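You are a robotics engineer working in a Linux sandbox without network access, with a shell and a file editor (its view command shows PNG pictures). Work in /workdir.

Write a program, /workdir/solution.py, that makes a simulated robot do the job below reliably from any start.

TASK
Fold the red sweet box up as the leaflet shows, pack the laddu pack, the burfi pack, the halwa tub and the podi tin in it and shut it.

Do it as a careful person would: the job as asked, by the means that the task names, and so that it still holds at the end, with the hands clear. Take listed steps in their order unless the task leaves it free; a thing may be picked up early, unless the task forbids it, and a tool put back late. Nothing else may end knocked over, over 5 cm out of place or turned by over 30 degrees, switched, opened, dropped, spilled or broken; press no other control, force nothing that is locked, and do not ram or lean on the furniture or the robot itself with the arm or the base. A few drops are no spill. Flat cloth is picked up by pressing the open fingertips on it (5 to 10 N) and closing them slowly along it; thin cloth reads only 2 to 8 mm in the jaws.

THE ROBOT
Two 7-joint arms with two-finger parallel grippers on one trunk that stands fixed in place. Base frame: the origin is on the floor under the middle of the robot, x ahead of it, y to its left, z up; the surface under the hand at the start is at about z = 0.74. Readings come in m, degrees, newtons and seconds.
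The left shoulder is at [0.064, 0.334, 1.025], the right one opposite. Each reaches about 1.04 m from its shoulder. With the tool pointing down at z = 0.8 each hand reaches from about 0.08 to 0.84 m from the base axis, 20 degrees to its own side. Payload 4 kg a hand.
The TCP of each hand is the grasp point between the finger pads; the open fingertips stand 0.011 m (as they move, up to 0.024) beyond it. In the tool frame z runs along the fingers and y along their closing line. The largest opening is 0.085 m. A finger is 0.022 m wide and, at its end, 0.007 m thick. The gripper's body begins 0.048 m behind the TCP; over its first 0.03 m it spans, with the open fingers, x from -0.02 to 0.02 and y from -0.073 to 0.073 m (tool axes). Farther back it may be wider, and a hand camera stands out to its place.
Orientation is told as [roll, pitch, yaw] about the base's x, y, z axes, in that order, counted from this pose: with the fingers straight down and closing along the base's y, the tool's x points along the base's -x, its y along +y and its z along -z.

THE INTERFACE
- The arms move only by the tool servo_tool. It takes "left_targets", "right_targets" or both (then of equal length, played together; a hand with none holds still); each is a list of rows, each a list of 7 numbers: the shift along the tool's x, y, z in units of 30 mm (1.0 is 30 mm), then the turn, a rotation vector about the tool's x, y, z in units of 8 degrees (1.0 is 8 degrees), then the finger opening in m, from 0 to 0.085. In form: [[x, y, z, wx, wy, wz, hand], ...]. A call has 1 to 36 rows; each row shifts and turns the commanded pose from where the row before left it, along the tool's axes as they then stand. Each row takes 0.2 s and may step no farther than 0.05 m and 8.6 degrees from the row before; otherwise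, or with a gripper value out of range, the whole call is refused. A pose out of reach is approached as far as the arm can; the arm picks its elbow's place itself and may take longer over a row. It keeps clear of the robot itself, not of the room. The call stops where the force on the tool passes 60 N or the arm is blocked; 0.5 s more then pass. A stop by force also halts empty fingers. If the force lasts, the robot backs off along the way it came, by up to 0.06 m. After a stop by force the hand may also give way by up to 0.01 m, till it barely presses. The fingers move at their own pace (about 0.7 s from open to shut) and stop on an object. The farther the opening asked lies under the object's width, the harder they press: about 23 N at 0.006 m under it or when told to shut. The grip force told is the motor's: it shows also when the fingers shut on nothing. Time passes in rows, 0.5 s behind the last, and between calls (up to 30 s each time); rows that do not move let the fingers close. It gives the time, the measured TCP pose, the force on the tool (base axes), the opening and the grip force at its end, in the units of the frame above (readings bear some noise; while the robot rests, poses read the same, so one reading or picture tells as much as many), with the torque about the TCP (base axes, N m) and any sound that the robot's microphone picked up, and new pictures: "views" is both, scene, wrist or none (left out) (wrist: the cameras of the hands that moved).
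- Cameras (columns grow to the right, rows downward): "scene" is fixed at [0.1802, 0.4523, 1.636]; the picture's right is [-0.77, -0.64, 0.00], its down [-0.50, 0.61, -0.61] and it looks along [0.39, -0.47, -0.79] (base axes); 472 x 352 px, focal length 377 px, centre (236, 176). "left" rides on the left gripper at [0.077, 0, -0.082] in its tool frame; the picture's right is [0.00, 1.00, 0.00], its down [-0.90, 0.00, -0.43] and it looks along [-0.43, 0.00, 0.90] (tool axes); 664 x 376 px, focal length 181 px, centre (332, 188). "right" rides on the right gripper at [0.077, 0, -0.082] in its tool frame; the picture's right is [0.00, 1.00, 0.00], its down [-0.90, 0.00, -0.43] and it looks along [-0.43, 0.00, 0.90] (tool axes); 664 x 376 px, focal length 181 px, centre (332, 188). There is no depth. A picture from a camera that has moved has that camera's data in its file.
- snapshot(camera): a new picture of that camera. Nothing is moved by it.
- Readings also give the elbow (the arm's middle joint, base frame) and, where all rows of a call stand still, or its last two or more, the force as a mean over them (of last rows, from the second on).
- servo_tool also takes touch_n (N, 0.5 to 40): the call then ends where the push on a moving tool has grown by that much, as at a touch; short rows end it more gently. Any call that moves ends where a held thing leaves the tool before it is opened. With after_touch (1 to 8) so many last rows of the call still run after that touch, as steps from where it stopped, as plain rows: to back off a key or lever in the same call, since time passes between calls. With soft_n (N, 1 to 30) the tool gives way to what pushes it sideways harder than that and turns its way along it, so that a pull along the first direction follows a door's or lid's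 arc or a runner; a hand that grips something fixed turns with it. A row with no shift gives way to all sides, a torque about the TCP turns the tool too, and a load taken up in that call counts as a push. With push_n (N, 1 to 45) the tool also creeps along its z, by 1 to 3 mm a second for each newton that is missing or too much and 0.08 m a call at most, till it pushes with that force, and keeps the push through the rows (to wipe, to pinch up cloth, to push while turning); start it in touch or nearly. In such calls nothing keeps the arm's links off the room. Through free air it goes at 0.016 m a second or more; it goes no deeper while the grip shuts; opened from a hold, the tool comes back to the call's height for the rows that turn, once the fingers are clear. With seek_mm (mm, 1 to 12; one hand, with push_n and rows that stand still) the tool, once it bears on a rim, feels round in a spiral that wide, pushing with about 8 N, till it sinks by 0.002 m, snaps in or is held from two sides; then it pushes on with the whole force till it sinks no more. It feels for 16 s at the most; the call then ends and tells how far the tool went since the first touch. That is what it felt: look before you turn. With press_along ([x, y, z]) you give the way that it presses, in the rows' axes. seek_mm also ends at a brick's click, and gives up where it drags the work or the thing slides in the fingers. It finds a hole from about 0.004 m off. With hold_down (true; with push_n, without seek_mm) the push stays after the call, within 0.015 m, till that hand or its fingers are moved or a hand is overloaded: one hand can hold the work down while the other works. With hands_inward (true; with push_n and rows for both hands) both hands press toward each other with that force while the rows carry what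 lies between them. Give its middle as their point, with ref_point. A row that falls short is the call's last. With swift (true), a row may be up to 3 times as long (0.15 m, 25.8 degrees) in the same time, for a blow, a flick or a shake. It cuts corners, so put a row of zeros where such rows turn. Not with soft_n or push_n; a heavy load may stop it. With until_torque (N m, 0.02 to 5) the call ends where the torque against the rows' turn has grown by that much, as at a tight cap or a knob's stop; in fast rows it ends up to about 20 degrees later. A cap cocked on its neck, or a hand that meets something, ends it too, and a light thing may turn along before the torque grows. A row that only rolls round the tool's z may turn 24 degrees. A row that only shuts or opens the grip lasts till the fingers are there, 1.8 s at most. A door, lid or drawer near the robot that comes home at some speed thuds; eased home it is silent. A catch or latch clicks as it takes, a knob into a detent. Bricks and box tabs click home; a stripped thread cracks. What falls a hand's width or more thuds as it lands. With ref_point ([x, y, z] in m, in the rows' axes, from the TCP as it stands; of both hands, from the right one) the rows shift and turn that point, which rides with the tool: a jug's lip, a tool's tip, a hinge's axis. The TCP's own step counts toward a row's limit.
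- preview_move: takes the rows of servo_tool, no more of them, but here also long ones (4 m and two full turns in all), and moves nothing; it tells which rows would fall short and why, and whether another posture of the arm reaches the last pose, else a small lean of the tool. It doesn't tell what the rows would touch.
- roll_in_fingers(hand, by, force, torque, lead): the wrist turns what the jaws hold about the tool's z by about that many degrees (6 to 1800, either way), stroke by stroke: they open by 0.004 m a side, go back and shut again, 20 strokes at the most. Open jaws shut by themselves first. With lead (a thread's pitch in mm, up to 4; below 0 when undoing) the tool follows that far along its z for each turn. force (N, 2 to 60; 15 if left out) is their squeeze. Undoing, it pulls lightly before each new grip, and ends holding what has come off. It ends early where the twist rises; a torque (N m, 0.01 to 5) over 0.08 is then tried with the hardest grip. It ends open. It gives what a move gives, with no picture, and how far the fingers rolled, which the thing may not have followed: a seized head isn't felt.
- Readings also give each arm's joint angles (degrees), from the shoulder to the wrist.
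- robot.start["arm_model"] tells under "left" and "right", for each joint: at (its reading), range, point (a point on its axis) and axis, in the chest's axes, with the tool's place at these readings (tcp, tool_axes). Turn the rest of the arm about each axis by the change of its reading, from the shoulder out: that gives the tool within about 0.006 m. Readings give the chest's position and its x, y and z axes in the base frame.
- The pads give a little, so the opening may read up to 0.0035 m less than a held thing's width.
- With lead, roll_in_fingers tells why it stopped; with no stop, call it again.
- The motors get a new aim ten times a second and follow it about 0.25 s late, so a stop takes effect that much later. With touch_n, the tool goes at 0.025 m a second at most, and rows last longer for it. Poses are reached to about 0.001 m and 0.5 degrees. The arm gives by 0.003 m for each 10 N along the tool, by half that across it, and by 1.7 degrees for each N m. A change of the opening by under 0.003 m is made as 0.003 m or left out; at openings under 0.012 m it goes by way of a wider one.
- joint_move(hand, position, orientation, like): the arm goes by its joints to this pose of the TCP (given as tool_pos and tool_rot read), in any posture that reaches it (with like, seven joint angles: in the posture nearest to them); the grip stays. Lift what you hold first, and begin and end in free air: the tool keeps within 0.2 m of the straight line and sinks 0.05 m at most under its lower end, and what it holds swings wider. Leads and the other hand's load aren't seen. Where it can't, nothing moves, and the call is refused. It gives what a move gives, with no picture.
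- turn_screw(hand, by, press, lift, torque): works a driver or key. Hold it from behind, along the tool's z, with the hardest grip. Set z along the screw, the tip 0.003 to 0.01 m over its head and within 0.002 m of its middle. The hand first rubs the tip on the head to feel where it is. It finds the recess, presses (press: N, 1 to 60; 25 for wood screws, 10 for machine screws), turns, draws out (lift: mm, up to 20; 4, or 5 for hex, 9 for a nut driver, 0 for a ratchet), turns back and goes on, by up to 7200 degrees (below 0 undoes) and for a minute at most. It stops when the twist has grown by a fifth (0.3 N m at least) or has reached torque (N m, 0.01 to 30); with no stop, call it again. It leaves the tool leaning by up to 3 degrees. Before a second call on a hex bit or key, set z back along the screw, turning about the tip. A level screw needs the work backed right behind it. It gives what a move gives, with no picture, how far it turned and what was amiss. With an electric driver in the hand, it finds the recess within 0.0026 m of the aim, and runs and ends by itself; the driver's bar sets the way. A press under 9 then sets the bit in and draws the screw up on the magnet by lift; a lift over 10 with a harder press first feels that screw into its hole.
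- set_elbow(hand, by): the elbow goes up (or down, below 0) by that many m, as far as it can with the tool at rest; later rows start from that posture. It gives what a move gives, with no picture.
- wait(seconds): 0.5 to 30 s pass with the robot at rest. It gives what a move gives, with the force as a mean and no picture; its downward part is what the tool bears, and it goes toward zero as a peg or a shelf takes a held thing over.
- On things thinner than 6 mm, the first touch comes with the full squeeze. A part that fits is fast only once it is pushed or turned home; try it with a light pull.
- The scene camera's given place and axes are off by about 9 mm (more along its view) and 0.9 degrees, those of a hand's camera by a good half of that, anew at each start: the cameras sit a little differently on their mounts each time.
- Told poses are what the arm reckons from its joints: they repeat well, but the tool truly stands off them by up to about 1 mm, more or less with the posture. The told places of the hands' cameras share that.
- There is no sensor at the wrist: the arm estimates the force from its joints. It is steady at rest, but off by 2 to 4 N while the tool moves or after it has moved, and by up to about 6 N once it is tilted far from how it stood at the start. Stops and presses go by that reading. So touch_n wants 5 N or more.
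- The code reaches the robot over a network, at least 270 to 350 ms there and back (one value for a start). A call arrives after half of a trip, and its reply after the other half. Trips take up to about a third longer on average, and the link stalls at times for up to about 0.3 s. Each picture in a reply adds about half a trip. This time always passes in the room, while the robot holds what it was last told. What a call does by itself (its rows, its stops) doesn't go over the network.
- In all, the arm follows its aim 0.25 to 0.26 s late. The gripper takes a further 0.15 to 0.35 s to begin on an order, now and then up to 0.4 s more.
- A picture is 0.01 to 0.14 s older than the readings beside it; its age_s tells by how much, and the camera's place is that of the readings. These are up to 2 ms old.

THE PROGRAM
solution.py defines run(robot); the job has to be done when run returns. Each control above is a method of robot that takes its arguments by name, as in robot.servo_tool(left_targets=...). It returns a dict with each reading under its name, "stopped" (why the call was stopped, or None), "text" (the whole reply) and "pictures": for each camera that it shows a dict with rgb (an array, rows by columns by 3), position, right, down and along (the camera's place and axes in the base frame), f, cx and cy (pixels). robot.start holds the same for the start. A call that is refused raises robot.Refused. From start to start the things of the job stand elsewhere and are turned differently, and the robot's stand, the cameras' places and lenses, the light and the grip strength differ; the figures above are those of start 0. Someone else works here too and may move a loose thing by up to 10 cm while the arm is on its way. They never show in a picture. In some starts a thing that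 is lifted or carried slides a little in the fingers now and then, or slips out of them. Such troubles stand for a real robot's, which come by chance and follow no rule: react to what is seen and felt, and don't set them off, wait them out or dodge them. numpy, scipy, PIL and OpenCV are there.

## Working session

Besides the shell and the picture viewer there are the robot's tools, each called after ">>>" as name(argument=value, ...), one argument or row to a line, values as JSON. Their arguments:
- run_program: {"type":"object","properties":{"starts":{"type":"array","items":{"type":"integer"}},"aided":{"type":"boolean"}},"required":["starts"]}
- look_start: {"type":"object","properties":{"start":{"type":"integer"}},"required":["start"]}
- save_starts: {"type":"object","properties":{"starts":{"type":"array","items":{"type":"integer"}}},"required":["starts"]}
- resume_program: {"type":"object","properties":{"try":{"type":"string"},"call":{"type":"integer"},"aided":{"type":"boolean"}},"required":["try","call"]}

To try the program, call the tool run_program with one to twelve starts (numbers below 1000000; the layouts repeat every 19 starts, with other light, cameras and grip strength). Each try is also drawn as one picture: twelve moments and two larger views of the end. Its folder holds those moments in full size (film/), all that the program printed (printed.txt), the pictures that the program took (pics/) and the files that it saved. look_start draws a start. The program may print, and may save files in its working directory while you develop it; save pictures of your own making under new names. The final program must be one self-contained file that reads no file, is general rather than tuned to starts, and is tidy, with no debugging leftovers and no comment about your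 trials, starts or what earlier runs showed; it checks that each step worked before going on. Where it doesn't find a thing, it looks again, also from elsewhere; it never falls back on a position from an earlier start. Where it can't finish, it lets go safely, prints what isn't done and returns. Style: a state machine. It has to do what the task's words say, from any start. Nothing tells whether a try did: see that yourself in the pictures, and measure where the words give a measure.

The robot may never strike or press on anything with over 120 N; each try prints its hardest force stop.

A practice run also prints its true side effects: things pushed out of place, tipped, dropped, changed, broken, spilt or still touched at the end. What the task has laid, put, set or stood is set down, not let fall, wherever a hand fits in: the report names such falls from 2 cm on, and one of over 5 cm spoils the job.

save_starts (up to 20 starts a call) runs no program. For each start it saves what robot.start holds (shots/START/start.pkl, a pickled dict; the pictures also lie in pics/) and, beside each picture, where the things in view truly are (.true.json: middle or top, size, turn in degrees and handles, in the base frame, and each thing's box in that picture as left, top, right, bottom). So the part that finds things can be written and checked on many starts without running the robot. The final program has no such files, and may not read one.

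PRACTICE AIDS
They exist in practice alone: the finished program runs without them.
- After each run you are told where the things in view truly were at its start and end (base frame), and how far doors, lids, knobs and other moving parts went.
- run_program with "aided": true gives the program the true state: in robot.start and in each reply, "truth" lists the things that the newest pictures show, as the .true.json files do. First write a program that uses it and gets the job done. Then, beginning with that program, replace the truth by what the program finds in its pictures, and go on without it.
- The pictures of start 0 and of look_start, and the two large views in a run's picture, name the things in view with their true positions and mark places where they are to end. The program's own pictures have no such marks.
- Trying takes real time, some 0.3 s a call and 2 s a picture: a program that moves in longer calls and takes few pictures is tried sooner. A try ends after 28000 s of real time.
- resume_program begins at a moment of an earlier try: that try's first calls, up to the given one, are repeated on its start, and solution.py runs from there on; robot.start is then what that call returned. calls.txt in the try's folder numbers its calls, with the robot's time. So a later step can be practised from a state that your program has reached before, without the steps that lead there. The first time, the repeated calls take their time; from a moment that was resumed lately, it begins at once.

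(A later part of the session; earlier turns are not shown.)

View /workdir/work/leaf.png

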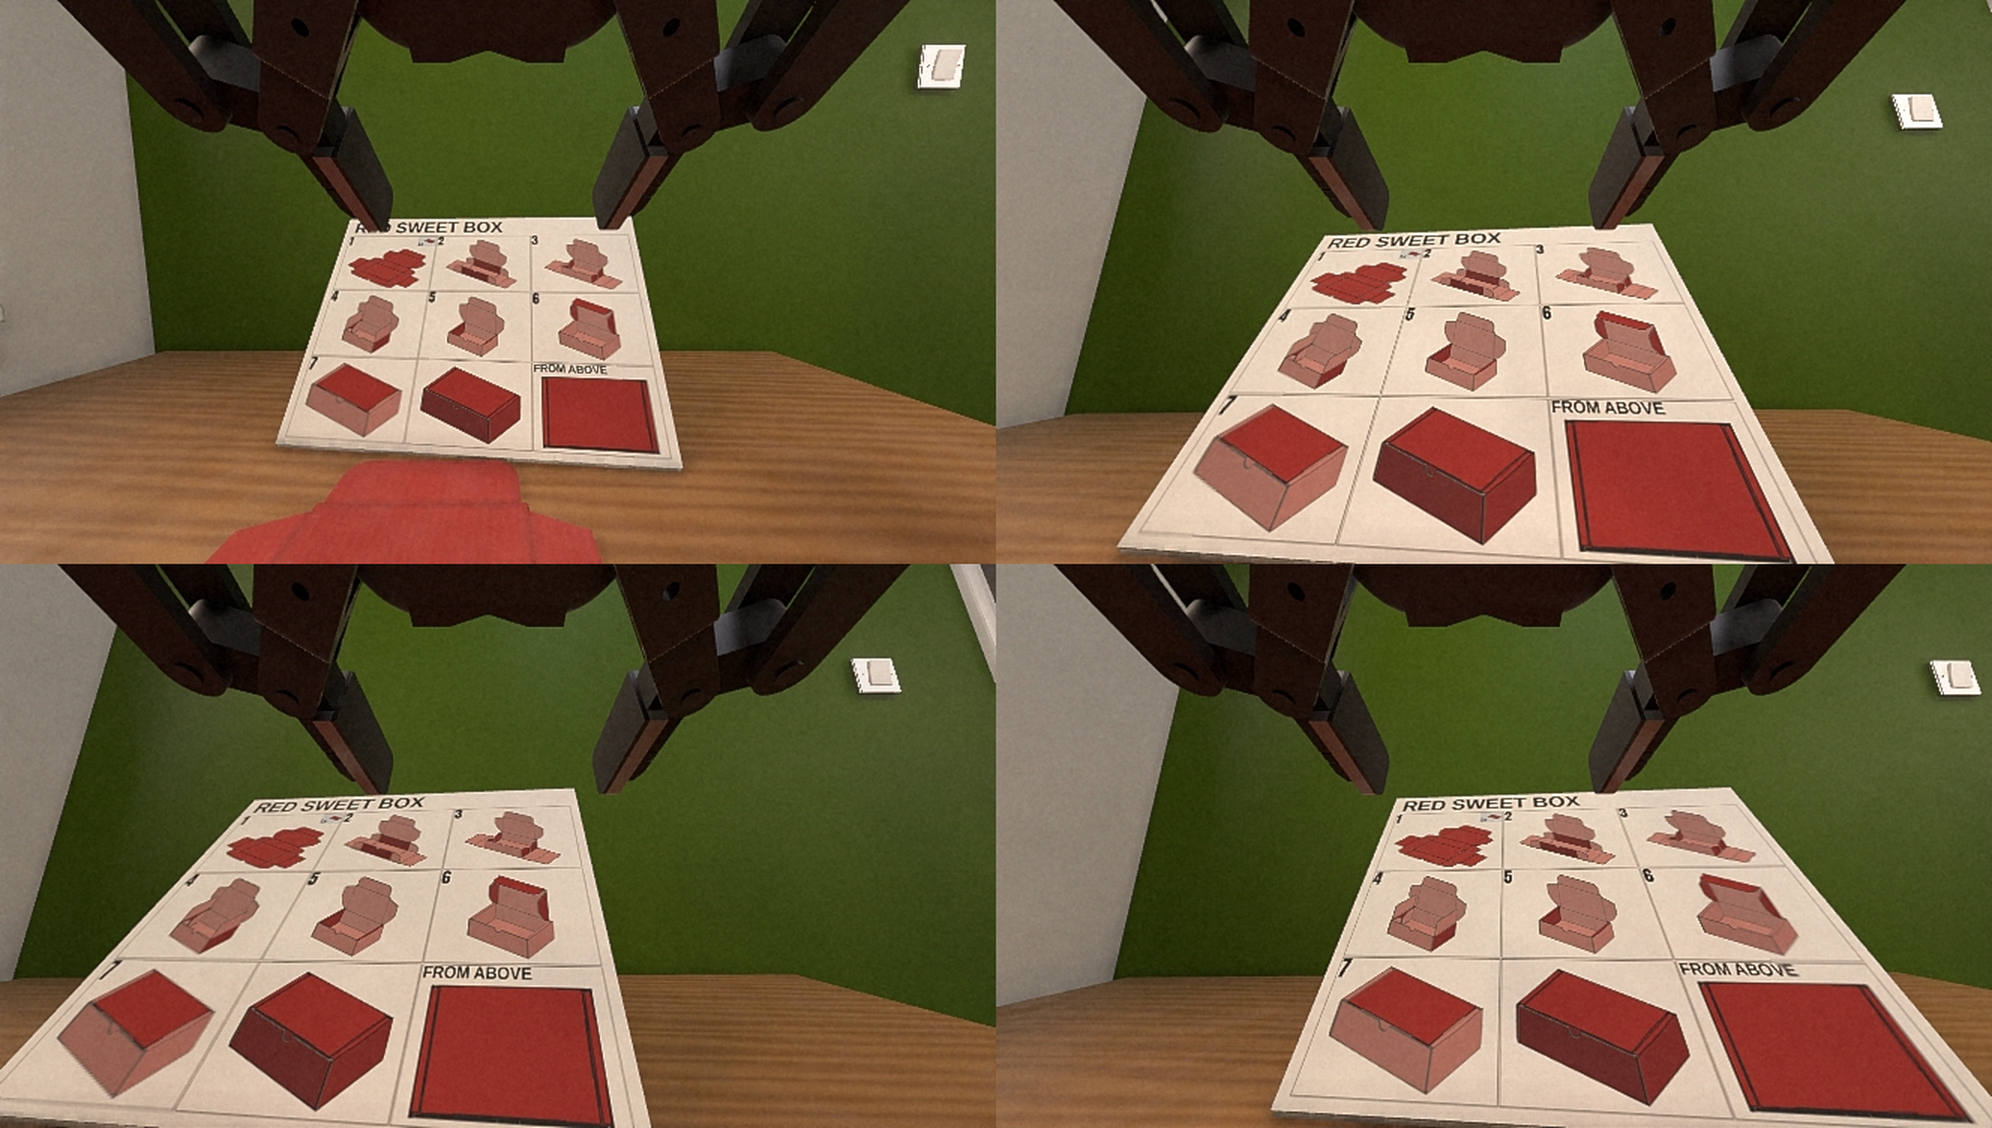

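```bash
cd /workdir/work && cat > vis.py <<'EOF'
import numpy as np, cv2, json
from PIL import Image
def load(path):
    d=json.load(open(path.replace('.png','.json')))
    d={k:(np.array(v) if isinstance(v,list) else v) for k,v in d.items()}
    d['rgb']=np.array(Image.open(path).convert('RGB')); return d
def proj(c,P):
    q=np.asarray(P,float)-c['position']; z=q@c['along']
    return np.stack([c['cx']+c['f']*(q@c['right'])/z, c['cy']+c['f']*(q@c['down'])/z],-1)
def rect(c,x0,x1,y0,y1,z,res):
    xs=np.arange(x1,x0,-res); ys=np.arange(y1,y0,-res)
    P=np.stack([*np.meshgrid(xs,ys,indexing='ij'),np.full((len(xs),len(ys)),z)],-1)
    uv=(proj(c,P)-0.5).astype(np.float32)
    return cv2.remap(c['rgb'],uv[...,0],uv[...,1],cv2.INTER_CUBIC)
EOF
python3 -c "
from vis import *
d='/workdir/runs/002_start12/pics/'
c=load(d+'006_left.png')
im=rect(c,0.29,0.72,0.0,0.46,0.743,0.0004)
Image.fromarray(im).save('r1.png')
ims=[Image.open(d+f) .rotate(180) for f in ['008_left.png','009_left.png','010_left.png','012_left.png']]
W,H=ims[0].size
M=Image.new('RGB',(W*2,H*2))
for i,im in enumerate(ims): M.paste(im,((i%2)*W,(i//2)*H))
M.resize((int(W*2.6),int(H*2.6)),Image.LANCZOS).save('/workdir/work/close.png')
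"
```

```text
(no output)
```

View /workdir/work/r1.png

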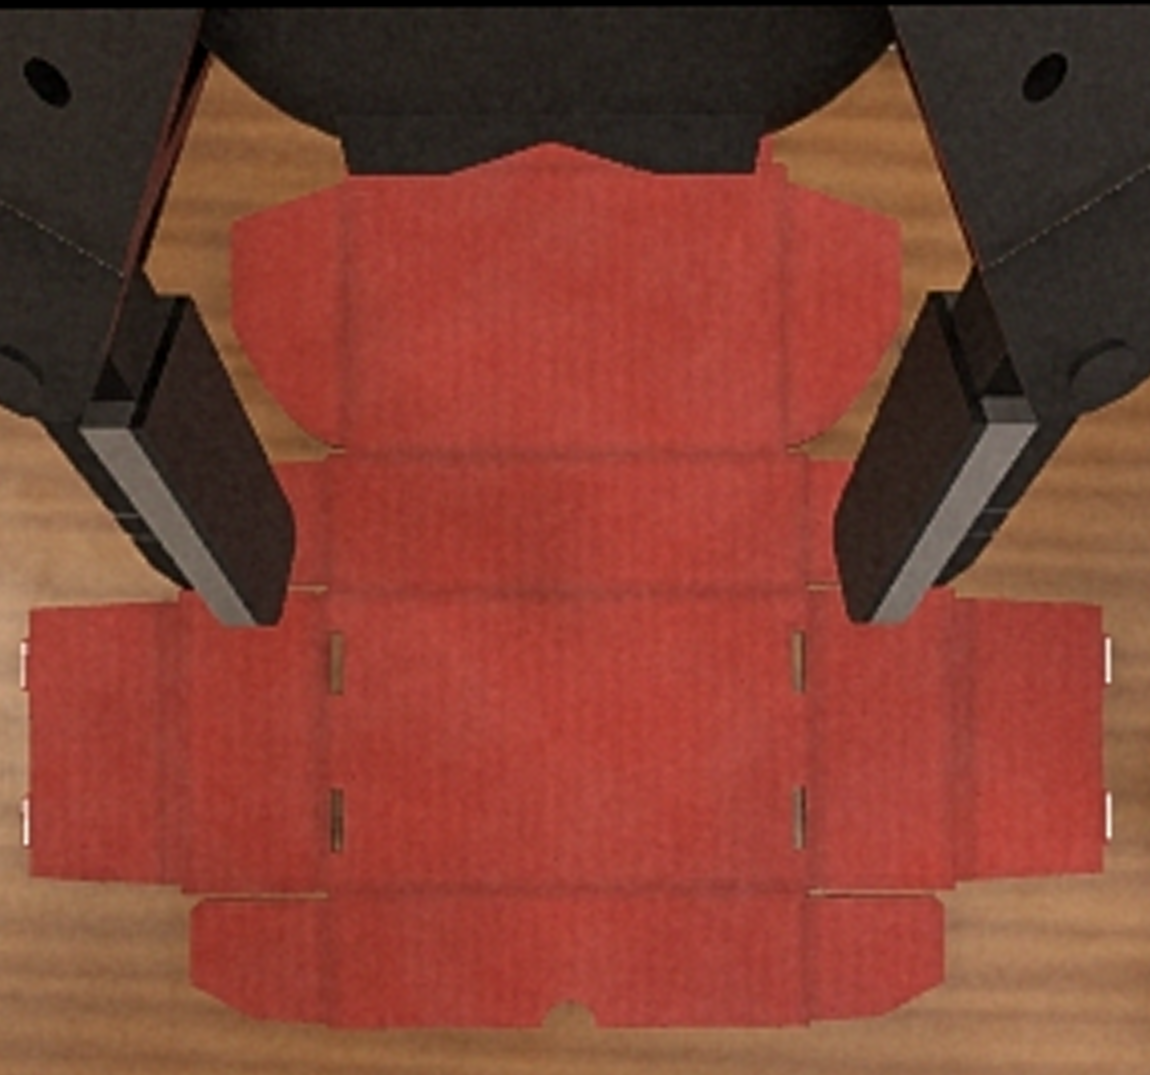

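View /workdir/work/close.png

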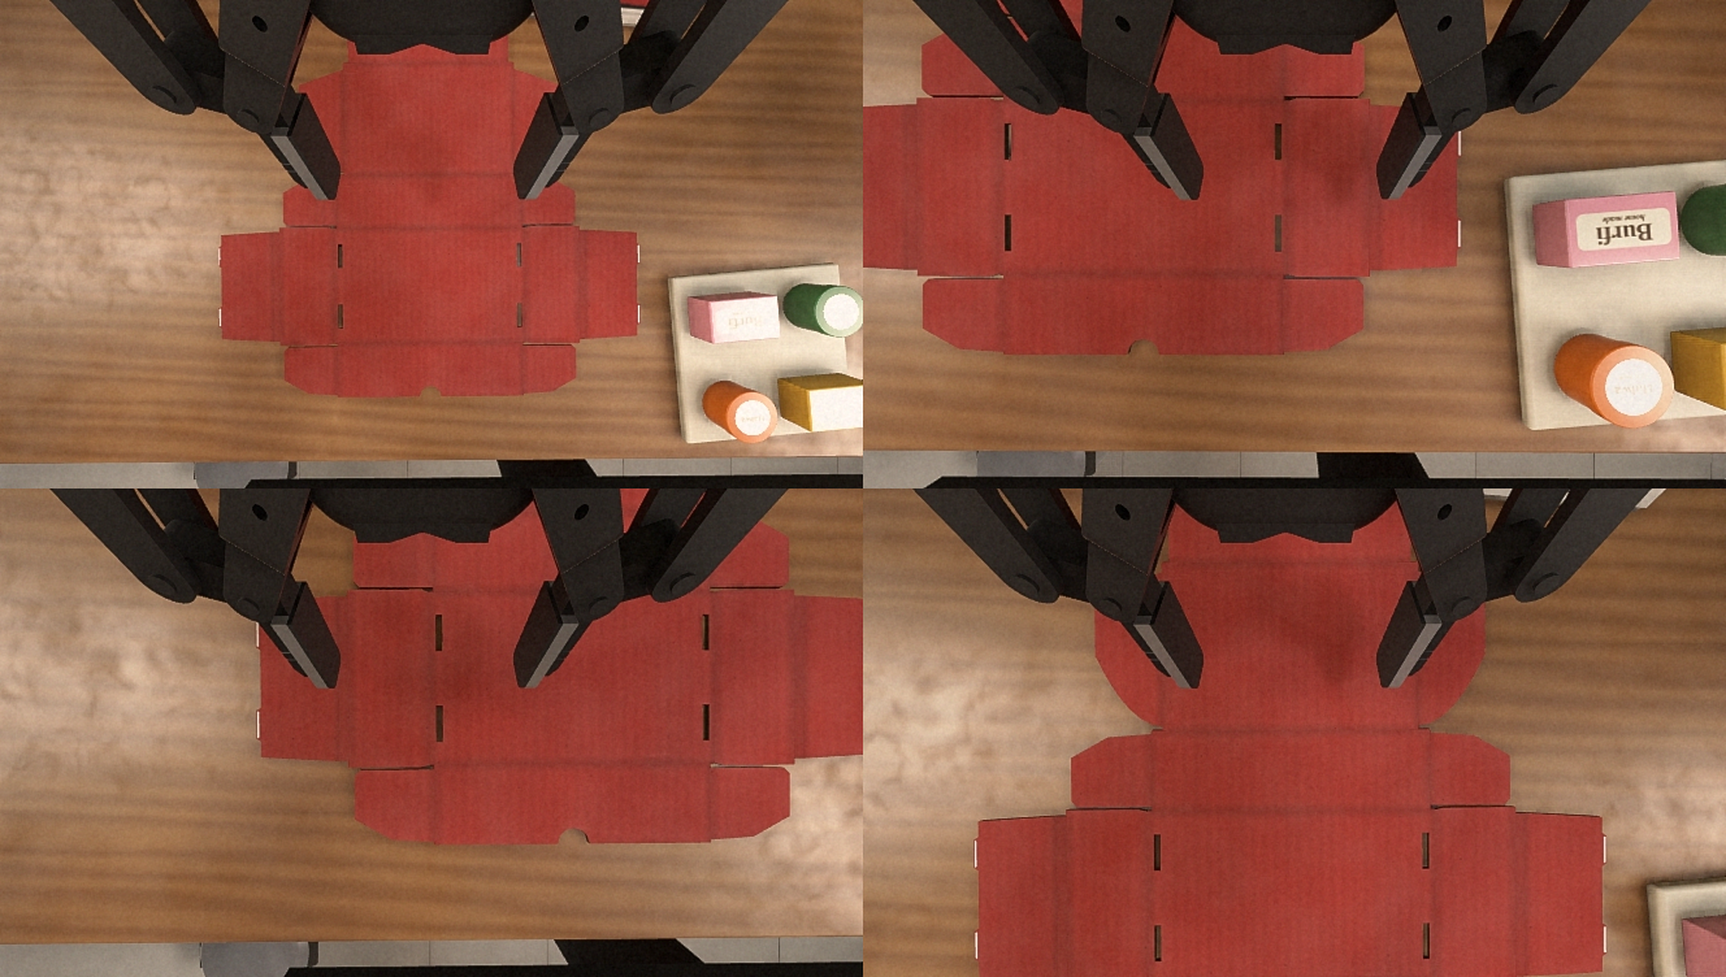

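```bash
cd /workdir/src && cat > dev.py <<'EOF'
import math, json, pickle
import numpy as np
import cv2
from scipy.spatial.transform import Rotation as Rot
np.set_printoptions(precision=1, suppress=True, linewidth=200)

R0 = np.diag([-1.0, 1.0, -1.0])
def rpy2R(rpy): return Rot.from_euler('xyz', rpy, degrees=True).as_matrix() @ R0
def R2rpy(R): return Rot.from_matrix(R @ R0.T).as_euler('xyz', degrees=True)
def rot(axis, deg):
    a = np.array(axis, float); return Rot.from_rotvec(a / np.linalg.norm(a) * math.radians(deg)).as_matrix()
X, Y, Z = np.eye(3)
def V(*a): return np.array(a, float)
def sind(a): return math.sin(math.radians(a))
def cosd(a): return math.cos(math.radians(a))
def tipoff(g):
    L = 57.15; s = sind(-5.85) + g / 2 / L
    return 24 - L * (cosd(5.85) - math.sqrt(1 - s * s))

class Arms:
    """mm, box frame; positions are the point midway between the fingertips"""
    def __init__(s, robot):
        s.robot = robot; s.last = dict(robot.start)
        s.grip = {h: min(85, 1000 * robot.start[h + '_opening']) for h in ('left', 'right')}
        s.o = V(0, 0, 740); s.B = np.eye(3); s.ang = {}
        s.note(robot.start)
    def note(s, r):
        for t in r.get('truth') or []:
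            if t['name'] == 'red sweet box': s.box = t
            if 'now' in t: s.ang[t['name'][14:]] = t['now']
    def frame(s, x=None, y=None, a=None):
        if x is None: x, y, a = s.box['centre'][0] * 1000, s.box['centre'][1] * 1000, s.box['yaw'] + 90
        s.o = V(x, y, 740); s.B = rot(Z, a)
    def tcp(s, h):
        return s.B.T @ (np.array(s.last[h + '_tool_pos']) * 1000 - s.o), s.B.T @ rpy2R(s.last[h + '_tool_rot'])
    def tip(s, h):
        p, R = s.tcp(h); return p + R[:, 2] * tipoff(min(85, s.last[h + '_opening'] * 1000))
    def force(s, h): return s.B.T @ np.array(s.last[h + '_ft_force'])
    def rows(s, h, way, step=45, turn=8.0):
        p, R = s.tcp(h); out = []; g = s.grip[h]
        t = p + R[:, 2] * tipoff(g)
        for w in way:
            t1 = t if w[0] is None else np.array(w[0], float); R1 = R if len(w) < 2 or w[1] is None else w[1]
            if len(w) > 2 and w[2] is not None: g = w[2]
            p1 = t1 - R1[:, 2] * tipoff(g)
            rv = Rot.from_matrix(R.T @ R1).as_rotvec()
            st = w[3] if len(w) > 3 else step
            n = max(1, math.ceil(np.linalg.norm(p1 - p) / st), math.ceil(math.degrees(np.linalg.norm(rv)) / turn))
            dR = Rot.from_rotvec(rv / n).as_matrix(); t0 = p + R[:, 2] * tipoff(g)
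            for i in range(n):
                Rn = R @ dR; pn = t0 + (t1 - t0) * (i + 1) / n - Rn[:, 2] * tipoff(g)
                out.append([*(R.T @ (pn - p) / 30), *(np.degrees(rv / n) / 8), g / 1000]); R = Rn; p = pn
            t = t1
        s.grip[h] = g
        return [[float(v) for v in r] for r in out]
    def run(s, rows, **kw):
        n = max(len(r) for r in rows.values())
        for h in rows: rows[h] = rows[h] + [[0.0] * 6 + [rows[h][-1][6]]] * (n - len(rows[h]))
        for i in range(0, n, 36):
            k = dict(kw)
            if i + 36 < n: k.pop('views', None)
            r = s.robot.servo_tool(**{h + '_targets': rows[h][i:i + 36] for h in rows}, **k)
            s.last.update(r); s.note(r)
            extra = [l for l in r['text'].split('\n') if not l.startswith(('clock', 'left_', 'right_', 'chest', 'left joints', 'right joints'))]
            if extra: print('   !', ' | '.join(extra)[:400])
            if r['stopped']: break
        return r
    def go(s, h, way, step=45, turn=8.0, **kw):
        return s.run({h: s.rows(h, way, step, turn)}, **kw)
    def both(s, left, right, step=45, turn=8.0, **kw):
        return s.run({'left': s.rows('left', left, step, turn), 'right': s.rows('right', right, step, turn)}, **kw)
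    def show(s, tag, h):
        print(f"{tag} t={s.last['clock']} {h[0]} tip", s.tip(h), 'F', s.force(h), 'g', round(s.last[h + '_opening'] * 1000, 1), 'rpy', R2rpy(s.tcp(h)[1]))
    def look(s, tag, *cams):
        s.ang = {}
        for c in cams: s.note(s.robot.snapshot(camera=c))
        short = lambda n: ''.join(w[0] for w in n.split()).upper() if n != 'lid' else 'lid'
        b = s.box
        print(tag, 'box', s.B.T @ (np.array(b['centre']) * 1000 - s.o), b['yaw'], b['tilt'], ' '.join(f'{short(k)}={v:.0f}' for k, v in sorted(s.ang.items()) if abs(v) > 0.5))
EOF
cat > t2.py <<'EOF'
def run(robot):
    A = Arms(robot); A.frame()
    Rr = rot(X, 35) @ rot(Z, 90) @ R0      # wrist leaning to the right
    Rl = R0
    A.both([([-130, 40, 120], Rl, 0)], [([10, -40, 200], Rr, 0), ([10, -40, 30], Rr)])
    A.show('pre', 'right'); A.show('pre', 'left')
    A.go('right', [([10, -40, -5],)], touch_n=6); A.show('touch', 'right')
    A.go('right', [(None,)] * 3); A.show('zero', 'right')
    A.go('right', [(None,)] * 5, push_n=15, hold_down=True); A.show('hold', 'right')
    A.go('left', [([-135, 40, 15], Rl)]); A.show('pre', 'left')
    A.go('left', [([-135, 40, -5], Rl)], touch_n=5); A.show('touch', 'left')
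    z0 = A.tip('left')[2]
    A.go('left', [(None,)] * 3); A.show('zero', 'left')
    A.go('left', [([-135, 40, z0 + 0.8], Rl), (None,), (None,)]); A.show('up', 'left')
    A.go('left', [([-118, 40, z0 + 0.8], Rl)], touch_n=5, step=2); A.show('edge', 'left'); A.show('', 'right')
    A.look('edge', 'left', 'scene')
    p = A.tip('left')
    A.go('left', [(p + V(0.5, 0, 4),), (p + V(1.5, 0, 8),), (p + V(3, 0, 13),)], step=2); A.show('lift', 'left')
    A.look('lift', 'left', 'scene')
EOF
cat dev.py t2.py > ../solution.py
```

```text
(no output)
```

>>> run_program(
  starts=[2],
  aided=true,
)

```text
start 2: the program ran to its end; ended at 23 s after 14 calls; force stops 0; side effects: sweet box is still touched; picture: runs/003_start2/film.png
truly, at the start (base frame, m): red sweet box middle [0.377, 0.075, 0.741], turned -94.0 degrees; laddu pack middle [0.416, -0.222, 0.758], turned -52.0 degrees; red sweet box inside top [0.381, 0.075, 0.743], turned -94.0 degrees; burfi pack middle [0.397, -0.344, 0.758], turned -52.0 degrees; halwa tub middle [0.47, -0.29, 0.758], turned -52.0 degrees; podi tin middle [0.343, -0.275, 0.758], turned -52.0 degrees; red sweet box right outer wall middle [0.369, -0.051, 0.741], turned to -0.0 degrees (shut 90.0, open 0.0); red sweet box right wall top middle [0.367, -0.081, 0.741], turned to 0.0 degrees (shut 90.0, open 0.0); red sweet box right back ear middle [0.454, -0.051, 0.741], turned to 0.0 degrees (shut 90.0, open 0.0); red sweet box right front ear middle [0.284, -0.04, 0.741], turned to -0.0 degrees (shut 90.0, open 0.0); red sweet box back wall middle [0.463, 0.07, 0.741], turned to -0.0 degrees (shut 90.0, open 0.0); red sweet box right inner wall middle [0.365, -0.112, 0.741], turned to 0.0 degrees (shut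 90.0, open 0.0); red sweet box front wall middle [0.291, 0.081, 0.741], turned to 0.0 degrees (shut 90.0, open 0.0); draining board middle [0.406, -0.283, 0.744], turned -52.0 degrees; red sweet box right lid wing middle [0.543, -0.043, 0.741], turned to 0.0 degrees (shut 90.0, open 0.0); red sweet box lid middle [0.548, 0.064, 0.741], turned to -0.0 degrees (shut 90.0, open 0.0)
truly, at the end (base frame, m): red sweet box middle [0.38, 0.08, 0.741], turned -95.0 degrees; laddu pack middle [0.416, -0.222, 0.758], turned -52.0 degrees; red sweet box inside top [0.384, 0.079, 0.743], turned -95.0 degrees; halwa tub middle [0.47, -0.29, 0.758], turned -52.0 degrees; podi tin middle [0.343, -0.275, 0.758], turned -52.0 degrees; red sweet box front wall middle [0.294, 0.087, 0.741], turned to 0.0 degrees (shut 90.0, open 0.0); red sweet box right outer wall middle [0.37, -0.046, 0.742], turned to 0.0 degrees (shut 90.0, open 0.0); red sweet box back wall middle [0.467, 0.073, 0.742], turned to 0.0 degrees (shut 90.0, open 0.0); red sweet box left front ear middle [0.305, 0.207, 0.742], turned to 0.0 degrees (shut 90.0, open 0.0); red sweet box right back ear middle [0.456, -0.048, 0.742], turned to 0.0 degrees (shut 90.0, open 0.0); red sweet box right wall top middle [0.368, -0.077, 0.742], turned to -0.0 degrees (shut 90.0, open 0.0); red sweet box right front ear middle [0.286, -0.034, 0.742], turned to 0.0 degrees (shut 90.0, open 0.0); red sweet box right inner wall middle [0.365, -0.107, 0.742], turned to -0.0 degrees (shut 90.0, open 0.0); red sweet box left outer wall middle [0.39, 0.205, 0.741], turned to 0.0 degrees (shut 90.0, open 0.0); red sweet box lid middle [0.551, 0.066, 0.742], turned to -0.0 degrees (shut 90.0, open 0.0); red sweet box right lid wing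 middle [0.544, -0.041, 0.742], turned to 0.0 degrees (shut 90.0, open 0.0)
truly, parts that move: red sweet box right outer wall turns from 90 (shut) to 0 (open) degrees: -0 at the start, -0 to -0 on the way, 0 at the end; red sweet box right wall top turns from 90 (shut) to 0 (open) degrees: 0 at the start, 0 to 0 on the way, -0 at the end; red sweet box right back ear turns from 90 (shut) to 0 (open) degrees: 0 at the start, 0 to 0 on the way, 0 at the end; red sweet box right front ear turns from 90 (shut) to 0 (open) degrees: -0 at the start, -0 to -0 on the way, 0 at the end; red sweet box back wall turns from 90 (shut) to 0 (open) degrees: -0 at the start, -0 to -0 on the way, 0 at the end; red sweet box right inner wall turns from 90 (shut) to 0 (open) degrees: 0 at the start, 0 to 0 on the way, -0 at the end; red sweet box front wall turns from 90 (shut) to 0 (open) degrees: 0 at the start, 0 to 0 on the way, 0 at the end; red sweet box right lid wing turns from 90 (shut) to 0 (open) degrees: 0 at the start, 0 to 0 on the way, 0 at the end
pre t=4.0 r tip [ 10.3 -40.6  29.8] F [-0.7  1.  -1.7] g 0.0 rpy [  0.1 -35.   90.1]
pre t=4.0 l tip [-129.9   40.7  120.8] F [ 0.9  0.7 -1.1] g 0.0 rpy [ 0.3  0.1 -0.2]
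   ! stopped in row 1 (right hand): the force on the tool changed by as much as was asked; the commanded pose now lies on the row's line, as far along as the tool got
touch t=6.0 r tip [ 10.9 -40.3   9.3] F [ 0.5  0.8 -0.3] g 0.0 rpy [  0.1 -35.   90. ]
zero t=7.4 r tip [ 10.9 -40.1   9.3] F [ 0.4  0.9 -0.7] g 0.0 rpy [  0. -35.  90.]
hold t=9.3 r tip [ 12.2 -36.3   8.9] F [-0.6 -5.5 13.6] g 0.0 rpy [ -0.3 -35.2  90. ]
pre t=10.7 l tip [-135.4   39.8   14.3] F [0.5 1.4 2.1] g 0.0 rpy [ 0.1  0.2 -0.1]
   ! stopped in row 1 (left hand): the force on the tool changed by as much as was asked; the commanded pose now lies on the row's line, as far along as the tool got
touch t=12.5 l tip [-135.1   40.1    0.1] F [-0.7  1.5  1.2] g 0.0 rpy [ 0.   0.1 -0.1]
zero t=13.9 l tip [-135.1   40.2    0.1] F [-0.8  1.6  0.7] g 0.0 rpy [-0.   0.2 -0.1]
up t=15.3 l tip [-135.1   40.     0.2] F [-0.8  1.4  0. ] g 0.0 rpy [ 0.2 -0.3  0.4]
   ! stopped in row 9 (left hand): the force on the tool changed by as much as was asked; the commanded pose now lies on the row's line, as far along as the tool got
edge t=18.1 l tip [-122.5   40.5    1.5] F [-1.   1.8 -0.7] g 0.0 rpy [ 0.1 -0.1 -0.1]
 t=18.1 r tip [ 12.9 -35.4   8.6] F [ 0.2 -5.1 15.2] g 0.0 rpy [ -0.4 -35.3  90.1]
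edge box [2.6 5.2 1. ] -95.0 0 
lift t=21.7 l tip [-119.7   40.1   14.4] F [-0.5  0.1 -0.4] g 0.0 rpy [ 0.  -0.1 -0.2]
lift box [2.6 5.2 1. ] -95.0 0
```

```bash
cd /workdir/src && cat >> dev.py <<'EOF'
    def along(s, h, d): return [float(v) for v in s.tcp(h)[1].T @ np.array(d, float)]
    def hold(s, h, n): 
        r = s.go(h, [(None,)] * 4, push_n=n, hold_down=True, press_along=s.along(h, -Z)); s.show('hold', h)
EOF
cat > t2.py <<'EOF'
def run(robot):
    A = Arms(robot); A.frame()
    Rr = rot(X, 35) @ rot(Z, 90) @ R0      # wrist leaning to the right
    Rl = R0
    A.both([([-135, 40, 20], Rl, 0)], [([10, -40, 200], Rr, 0), ([10, -40, 20], Rr)])
    A.go('right', [([10, -40, -5],)], touch_n=6); A.show('touch', 'right')
    A.hold('right', 20)
    A.go('left', [([-135, 40, -5], Rl)], touch_n=5); A.show('touch', 'left')
    z0 = A.tip('left')[2]
    A.go('left', [([-128, 40, z0 + 0.5], Rl)], step=2); A.show('near', 'left')
    A.go('left', [(None,)] * 4, push_n=5, press_along=A.along('left', X)); A.show('edge', 'left')
    p = A.tip('left')
    A.go('left', [(p + V(0, 0, 10),)], step=1.5, push_n=5, press_along=A.along('left', X)); A.show('lift', 'left')
    A.look('lift', 'left', 'scene')
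    for a in (45, 60, 90, 110, 130):
        # tip slides under the wall: front face of fingers at u, tip height z
        z = 10 if a < 90 else 30
        u = -59 - z / math.tan(math.radians(a)) - 11 - 1.5
        A.go('left', [([u, 40, z],)], step=5); A.show(f'push{a}', 'left')
        A.look('pushed', 'left')
        A.go('left', [([-130, 40, 10],)], step=10)
        A.look('released', 'left')
EOF
cat dev.py t2.py > ../solution.py
```

```text
(no output)
```

>>> run_program(
  starts=[2],
  aided=true,
)

```text
start 2: the program ran to its end; ended at 49 s after 29 calls; force stops 0; side effects: sweet box is still touched; picture: runs/004_start2/film.png
truly, at the start (base frame, m): red sweet box middle [0.377, 0.075, 0.741], turned -94.0 degrees; laddu pack middle [0.416, -0.222, 0.758], turned -52.0 degrees; red sweet box inside top [0.381, 0.075, 0.743], turned -94.0 degrees; burfi pack middle [0.397, -0.344, 0.758], turned -52.0 degrees; halwa tub middle [0.47, -0.29, 0.758], turned -52.0 degrees; podi tin middle [0.343, -0.275, 0.758], turned -52.0 degrees; red sweet box right outer wall middle [0.369, -0.051, 0.741], turned to -0.0 degrees (shut 90.0, open 0.0); red sweet box right wall top middle [0.367, -0.081, 0.741], turned to 0.0 degrees (shut 90.0, open 0.0); red sweet box right back ear middle [0.454, -0.051, 0.741], turned to 0.0 degrees (shut 90.0, open 0.0); red sweet box right front ear middle [0.284, -0.04, 0.741], turned to -0.0 degrees (shut 90.0, open 0.0); red sweet box back wall middle [0.463, 0.07, 0.741], turned to -0.0 degrees (shut 90.0, open 0.0); red sweet box right inner wall middle [0.365, -0.112, 0.741], turned to 0.0 degrees (shut 90.0, open 0.0); red sweet box front wall middle [0.291, 0.081, 0.741], turned to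 0.0 degrees (shut 90.0, open 0.0); draining board middle [0.406, -0.283, 0.744], turned -52.0 degrees; red sweet box right lid wing middle [0.543, -0.043, 0.741], turned to 0.0 degrees (shut 90.0, open 0.0); red sweet box lid middle [0.548, 0.064, 0.741], turned to -0.0 degrees (shut 90.0, open 0.0)
truly, at the end (base frame, m): red sweet box middle [0.378, 0.076, 0.741], turned -94.0 degrees; laddu pack middle [0.416, -0.222, 0.758], turned -52.0 degrees; red sweet box inside top [0.382, 0.075, 0.743], turned -94.0 degrees; halwa tub middle [0.47, -0.29, 0.758], turned -52.0 degrees; podi tin middle [0.343, -0.275, 0.758], turned -52.0 degrees; red sweet box front wall middle [0.292, 0.082, 0.742], turned to 1.2 degrees (shut 90.0, open 0.0); red sweet box right outer wall middle [0.369, -0.05, 0.742], turned to 0.0 degrees (shut 90.0, open 0.0); red sweet box back wall middle [0.464, 0.07, 0.742], turned to 0.0 degrees (shut 90.0, open 0.0); red sweet box left front ear middle [0.302, 0.202, 0.742], turned to 0.0 degrees (shut 90.0, open 0.0); red sweet box right back ear middle [0.454, -0.051, 0.742], turned to 0.0 degrees (shut 90.0, open 0.0); red sweet box right wall top middle [0.367, -0.081, 0.742], turned to -0.0 degrees (shut 90.0, open 0.0); red sweet box right front ear middle [0.284, -0.039, 0.742], turned to 0.0 degrees (shut 90.0, open 0.0); red sweet box right inner wall middle [0.365, -0.111, 0.742], turned to -0.0 degrees (shut 90.0, open 0.0); red sweet box left outer wall middle [0.387, 0.201, 0.741], turned to 0.0 degrees (shut 90.0, open 0.0); red sweet box lid middle [0.549, 0.064, 0.742], turned to -0.0 degrees (shut 90.0, open 0.0); red sweet box right lid wing middle [0.543, -0.043, 0.742], turned to 0.0 degrees (shut 90.0, open 0.0)
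truly, parts that move: red sweet box right outer wall turns from 90 (shut) to 0 (open) degrees: -0 at the start, -0 to -0 on the way, 0 at the end; red sweet box right wall top turns from 90 (shut) to 0 (open) degrees: 0 at the start, 0 to 0 on the way, -0 at the end; red sweet box right back ear turns from 90 (shut) to 0 (open) degrees: 0 at the start, 0 to 0 on the way, 0 at the end; red sweet box right front ear turns from 90 (shut) to 0 (open) degrees: -0 at the start, -0 to -0 on the way, 0 at the end; red sweet box back wall turns from 90 (shut) to 0 (open) degrees: -0 at the start, -0 to -0 on the way, 0 at the end; red sweet box right inner wall turns from 90 (shut) to 0 (open) degrees: 0 at the start, 0 to 0 on the way, -0 at the end; red sweet box front wall turns from 90 (shut) to 0 (open) degrees: 0 at the start, 0 to 1.2 on the way, 1.2 at the end; red sweet box right lid wing turns from 90 (shut) to 0 (open) degrees: 0 at the start, 0 to 0 on the way, 0 at the end
   ! stopped in row 1 (right hand): the force on the tool changed by as much as was asked; the commanded pose now lies on the row's line, as far along as the tool got
touch t=5.7 r tip [ 11.  -40.3   9.3] F [-0.3  0.6  0.3] g 0.0 rpy [ -0.1 -35.   90.1]
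hold t=7.3 r tip [ 10.9 -40.1   8.8] F [-2.2 -4.2 22. ] g 0.0 rpy [ -0.4 -35.7  90.3]
   ! stopped in row 1 (left hand): the force on the tool changed by as much as was asked; the commanded pose now lies on the row's line, as far along as the tool got
touch t=9.3 l tip [-135.    40.     0.1] F [-0.1  1.4  0.3] g 0.0 rpy [ 0.2  0.2 -0. ]
near t=10.9 l tip [-128.9   40.1    0.5] F [-0.4  1.  -0.2] g 0.0 rpy [-0.3  0.   0. ]
edge t=12.5 l tip [-125.1   40.7    0.7] F [-3.4  0.6  0. ] g 0.0 rpy [-0.2  0.3  0. ]
lift t=14.8 l tip [-120.4   40.3   10.2] F [-2.1  1.2 -1.6] g 0.0 rpy [-0.3  0.   0. ]
lift box [0.9 1.1 1. ] -94.0 0 FW=1
push45 t=18.2 l tip [-81.2  39.6  10.4] F [-1.2  0.1  0.4] g 0.0 rpy [-0.3  0.   0. ]
pushed box [0.9 1.1 1. ] -94.0 0 FW=1
released box [0.9 1.1 1. ] -94.0 0 FW=1
push60 t=24.1 l tip [-77.1  40.2   8.3] F [-0.7  0.4  1.7] g 0.0 rpy [-0.3  0.1  0. ]
pushed box [0.9 1.1 1. ] -94.0 0 FW=1
released box [0.9 1.1 1. ] -94.0 0 FW=1
push90 t=30.6 l tip [-71.6  39.6  30. ] F [-0.1 -0.9  1.8] g 0.0 rpy [-0.3  0.   0.1]
pushed box [0.9 1.1 1. ] -94.0 0 FW=1
released box [0.9 1.1 1. ] -94.0 0 FW=1
push110 t=37.5 l tip [-60.4  39.9  29.2] F [-0.9  0.5  1.3] g 0.0 rpy [-0.3  0.   0. ]
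pushed box [0.9 1.1 1. ] -94.0 0 FW=1
released box [0.9 1.1 1. ] -94.0 0 FW=1
push130 t=45.3 l tip [-45.7  39.8  29.6] F [-1.2  0.8  0.8] g 0.0 rpy [-0.3  0.   0.1]
pushed box [0.9 1.1 1. ] -94.0 0 FW=1
released box [0.9 1.1 1. ] -94.0 0 FW=1
```

```bash
cd /workdir/src && cat >> dev.py <<'EOF'
    def rel(s, h, ds, **kw):
        R = s.tcp(h)[1]
        return s.run({h: [[*map(float, R.T @ np.array(d, float) / 30), 0, 0, 0, s.grip[h] / 1000] for d in ds]}, **kw)
EOF
cat > t2.py <<'EOF'
def run(robot):
    A = Arms(robot); A.frame()
    Rr = rot(X, 35) @ rot(Z, 90) @ R0      # wrist leaning to the right
    Rl = R0
    A.both([([-135, 40, 20], Rl, 0)], [([10, -40, 200], Rr, 0), ([10, -40, 20], Rr)])
    A.go('right', [([10, -40, -5],)], touch_n=6)
    A.hold('right', 30)
    A.go('left', [([-135, 40, -5], Rl)], touch_n=5); A.show('touch', 'left')
    z0 = A.tip('left')[2]
    A.go('left', [([-127, 40, z0 + 0.5], Rl)], step=2); A.show('near', 'left')
    for i in range(8):
        A.rel('left', [(1, 0, 0), (0, 0, 0), (0, 0, 0)]); A.show('in', 'left')
        if A.force('left')[0] < -8: break
    for i in range(8):
        A.rel('left', [(0.2, 0, 1.5), (0, 0, 0), (0, 0, 0)]); A.show('up', 'left')
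        A.look('', 'left')
EOF
cat dev.py t2.py > ../solution.py
```

```text
(no output)
```

>>> run_program(
  starts=[2],
  aided=true,
)

```text
start 2: the program ran to its end; ended at 38 s after 29 calls; force stops 0; side effects: sweet box is still touched; picture: runs/005_start2/film.png
truly, at the start (base frame, m): red sweet box middle [0.377, 0.075, 0.741], turned -94.0 degrees; laddu pack middle [0.416, -0.222, 0.758], turned -52.0 degrees; red sweet box inside top [0.381, 0.075, 0.743], turned -94.0 degrees; burfi pack middle [0.397, -0.344, 0.758], turned -52.0 degrees; halwa tub middle [0.47, -0.29, 0.758], turned -52.0 degrees; podi tin middle [0.343, -0.275, 0.758], turned -52.0 degrees; red sweet box right outer wall middle [0.369, -0.051, 0.741], turned to -0.0 degrees (shut 90.0, open 0.0); red sweet box right wall top middle [0.367, -0.081, 0.741], turned to 0.0 degrees (shut 90.0, open 0.0); red sweet box right back ear middle [0.454, -0.051, 0.741], turned to 0.0 degrees (shut 90.0, open 0.0); red sweet box right front ear middle [0.284, -0.04, 0.741], turned to -0.0 degrees (shut 90.0, open 0.0); red sweet box back wall middle [0.463, 0.07, 0.741], turned to -0.0 degrees (shut 90.0, open 0.0); red sweet box right inner wall middle [0.365, -0.112, 0.741], turned to 0.0 degrees (shut 90.0, open 0.0); red sweet box front wall middle [0.291, 0.081, 0.741], turned to 0.0 degrees (shut 90.0, open 0.0); draining board middle [0.406, -0.283, 0.744], turned -52.0 degrees; red sweet box right lid wing middle [0.543, -0.043, 0.741], turned to 0.0 degrees (shut 90.0, open 0.0); red sweet box lid middle [0.548, 0.064, 0.741], turned to -0.0 degrees (shut 90.0, open 0.0)
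truly, at the end (base frame, m): red sweet box middle [0.38, 0.076, 0.741], turned -95.0 degrees; laddu pack middle [0.416, -0.222, 0.758], turned -52.0 degrees; red sweet box inside top [0.384, 0.076, 0.743], turned -95.0 degrees; halwa tub middle [0.47, -0.29, 0.758], turned -52.0 degrees; podi tin middle [0.343, -0.275, 0.758], turned -52.0 degrees; red sweet box front wall middle [0.294, 0.084, 0.742], turned to 0.9 degrees (shut 90.0, open 0.0); red sweet box right outer wall middle [0.369, -0.049, 0.742], turned to 0.1 degrees (shut 90.0, open 0.0); red sweet box left front ear middle [0.306, 0.204, 0.742], turned to 0.0 degrees (shut 90.0, open 0.0); red sweet box back wall middle [0.467, 0.069, 0.742], turned to 0.0 degrees (shut 90.0, open 0.0); red sweet box right back ear middle [0.455, -0.052, 0.742], turned to 0.0 degrees (shut 90.0, open 0.0); red sweet box right wall top middle [0.367, -0.08, 0.742], turned to -0.0 degrees (shut 90.0, open 0.0); red sweet box right front ear middle [0.285, -0.037, 0.742], turned to 0.0 degrees (shut 90.0, open 0.0); red sweet box right inner wall middle [0.364, -0.11, 0.742], turned to -0.0 degrees (shut 90.0, open 0.0); red sweet box left outer wall middle [0.391, 0.202, 0.742], turned to 0.0 degrees (shut 90.0, open 0.0); red sweet box lid middle [0.551, 0.061, 0.742], turned to -0.0 degrees (shut 90.0, open 0.0); red sweet box right lid wing middle [0.543, -0.046, 0.742], turned to 0.0 degrees (shut 90.0, open 0.0)
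truly, parts that move: red sweet box right outer wall turns from 90 (shut) to 0 (open) degrees: -0 at the start, -0 to 0.1 on the way, 0.1 at the end; red sweet box right wall top turns from 90 (shut) to 0 (open) degrees: 0 at the start, 0 to 0 on the way, -0 at the end; red sweet box right back ear turns from 90 (shut) to 0 (open) degrees: 0 at the start, 0 to 0 on the way, 0 at the end; red sweet box right front ear turns from 90 (shut) to 0 (open) degrees: -0 at the start, -0 to -0 on the way, 0 at the end; red sweet box back wall turns from 90 (shut) to 0 (open) degrees: -0 at the start, -0 to -0 on the way, 0 at the end; red sweet box right inner wall turns from 90 (shut) to 0 (open) degrees: 0 at the start, 0 to 0 on the way, -0 at the end; red sweet box front wall turns from 90 (shut) to 0 (open) degrees: 0 at the start, 0 to 4.2 on the way, 0.9 at the end; red sweet box right lid wing turns from 90 (shut) to 0 (open) degrees: 0 at the start, 0 to 0 on the way, 0 at the end
   ! stopped in row 1 (right hand): the force on the tool changed by as much as was asked; the commanded pose now lies on the row's line, as far along as the tool got
hold t=7.3 r tip [ 10.9 -40.1   8.8] F [-3.4 -6.3 30.1] g 0.0 rpy [ -0.5 -35.9  90.4]
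   ! stopped in row 1 (left hand): the force on the tool changed by as much as was asked; the commanded pose now lies on the row's line, as far along as the tool got
touch t=9.2 l tip [-135.9   39.9    0.1] F [-0.5  1.1  0.2] g 0.0 rpy [ 0.2  0.2 -0. ]
near t=11.1 l tip [-126.5   39.7    0.1] F [-0.3  0.6  0.8] g 0.0 rpy [-0.2  0.   0. ]
in t=12.5 l tip [-125.7   39.8    0.5] F [-2.2  1.3  0.9] g 0.0 rpy [-0.2  0.   0. ]
in t=13.9 l tip [-125.7   39.8    0.5] F [-3.4  0.8  0.5] g 0.0 rpy [-0.3  0.1  0. ]
in t=15.3 l tip [-125.3   40.4    0.6] F [-4.9  1.1  0.7] g 0.0 rpy [-0.2  0.2  0. ]
in t=16.7 l tip [-124.1   40.9    1. ] F [-5.7  0.9  0.9] g 0.0 rpy [-0.2  0.2  0. ]
in t=18.1 l tip [-123.7   41.     0.6] F [-6.6  1.7  1.2] g 0.0 rpy [-0.1  0.4 -0. ]
in t=19.6 l tip [-123.6   41.4    0.6] F [-7.   1.5  1.2] g 0.0 rpy [-0.1  0.4 -0. ]
in t=21.0 l tip [-123.5   41.4    0.6] F [-7.7  2.8  1.6] g 0.0 rpy [-0.   0.4  0. ]
in t=22.4 l tip [-122.6   42.     0.7] F [-8.   2.8  2. ] g 0.0 rpy [-0.   0.5 -0. ]
up t=23.8 l tip [-121.9   42.2    1.1] F [-7.6  3.2  0.4] g 0.0 rpy [-0.   0.5 -0. ]
 box [2.9 1.2 1. ] -95.0 0 
up t=25.7 l tip [-121.5   42.1    2.6] F [-7.   3.6 -1.2] g 0.0 rpy [-0.   0.5 -0. ]
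 box [2.9 1.2 1. ] -95.0 0 FW=2
up t=27.6 l tip [-121.5   42.3    3.7] F [-7.   3.  -1.5] g 0.0 rpy [-0.   0.5 -0. ]
 box [2.9 1.2 1. ] -95.0 0 FW=3
up t=29.5 l tip [-121.3   42.     5.3] F [-7.   3.3 -2.2] g 0.0 rpy [-0.   0.5 -0. ]
 box [2.9 1.2 1. ] -95.0 0 FW=4
up t=31.4 l tip [-117.3   40.     8. ] F [-1.1  1.9 -0.4] g 0.0 rpy [-0.3  0.   0. ]
 box [2.9 1.2 1. ] -95.0 0 FW=1
up t=33.3 l tip [-117.    39.8    9.3] F [-1.1  1.9 -0.5] g 0.0 rpy [-0.3  0.   0. ]
 box [2.9 1.2 1. ] -95.0 0 FW=1
up t=35.2 l tip [-116.5   40.    11.1] F [-0.6  1.7 -0.3] g 0.0 rpy [-0.3 -0.1 -0. ]
 box [2.9 1.2 1. ] -95.0 0 FW=1
up t=37.2 l tip [-116.8   40.3   12.2] F [-0.5  1.4 -0.6] g 0.0 rpy [-0.3  0.   0. ]
 box [2.9 1.2 1. ] -95.0 0 FW=1
```

```bash
cd /workdir/src && cat > t2.py <<'EOF'
def run(robot):
    A = Arms(robot); A.frame()
    Rr = rot(X, 35) @ rot(Z, 90) @ R0      # wrist leaning to the right
    A.both([([-135, 0, 20], R0, 50)], [([20, 0, 200], Rr, 85), ([20, 0, 20], Rr)])
    A.go('right', [([20, 0, -5],)], touch_n=6)
    A.hold('right', 30)
    for name, tilt, pre, dz, inw in [('a', 0, 4, 3, 0.3), ('b', 0, 7, 3, 0.3), ('c', 0, 2.5, 3, 0.3), ('d', 8, 4, 3, 0.3), ('e', -3, 4, 3, 0.3), ('f', 0, 4, 10, 1.5)]:
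        Rl = rot(Y, tilt) @ R0
        A.go('left', [([-135, 0, 20], Rl), ([-135, 0, 8], Rl)])
        A.go('left', [([-135, 0, -5], Rl)], touch_n=5)
        A.rel('left', [(0, 0, -0.7), (0, 0, 0), (0, 0, 0)]); A.show('table', 'left')
        d = -125 + pre - A.tip('left')[0]
        A.rel('left', [(d / 8, 0, 0)] * 8 + [(0, 0, 0)] * 2); A.show('edge', 'left')
        n = int(round(12 / dz))
        A.rel('left', [(inw, 0, dz)] * n + [(0, 0, 0)] * 2); A.show('up', 'left')
        A.look(name, 'left')
        A.rel('left', [(-15, 0, 0)])
        A.look('   released', 'left')
        if A.ang['front wall'] > 5: break
EOF
cat dev.py t2.py > ../solution.py
```

```text
(no output)
```

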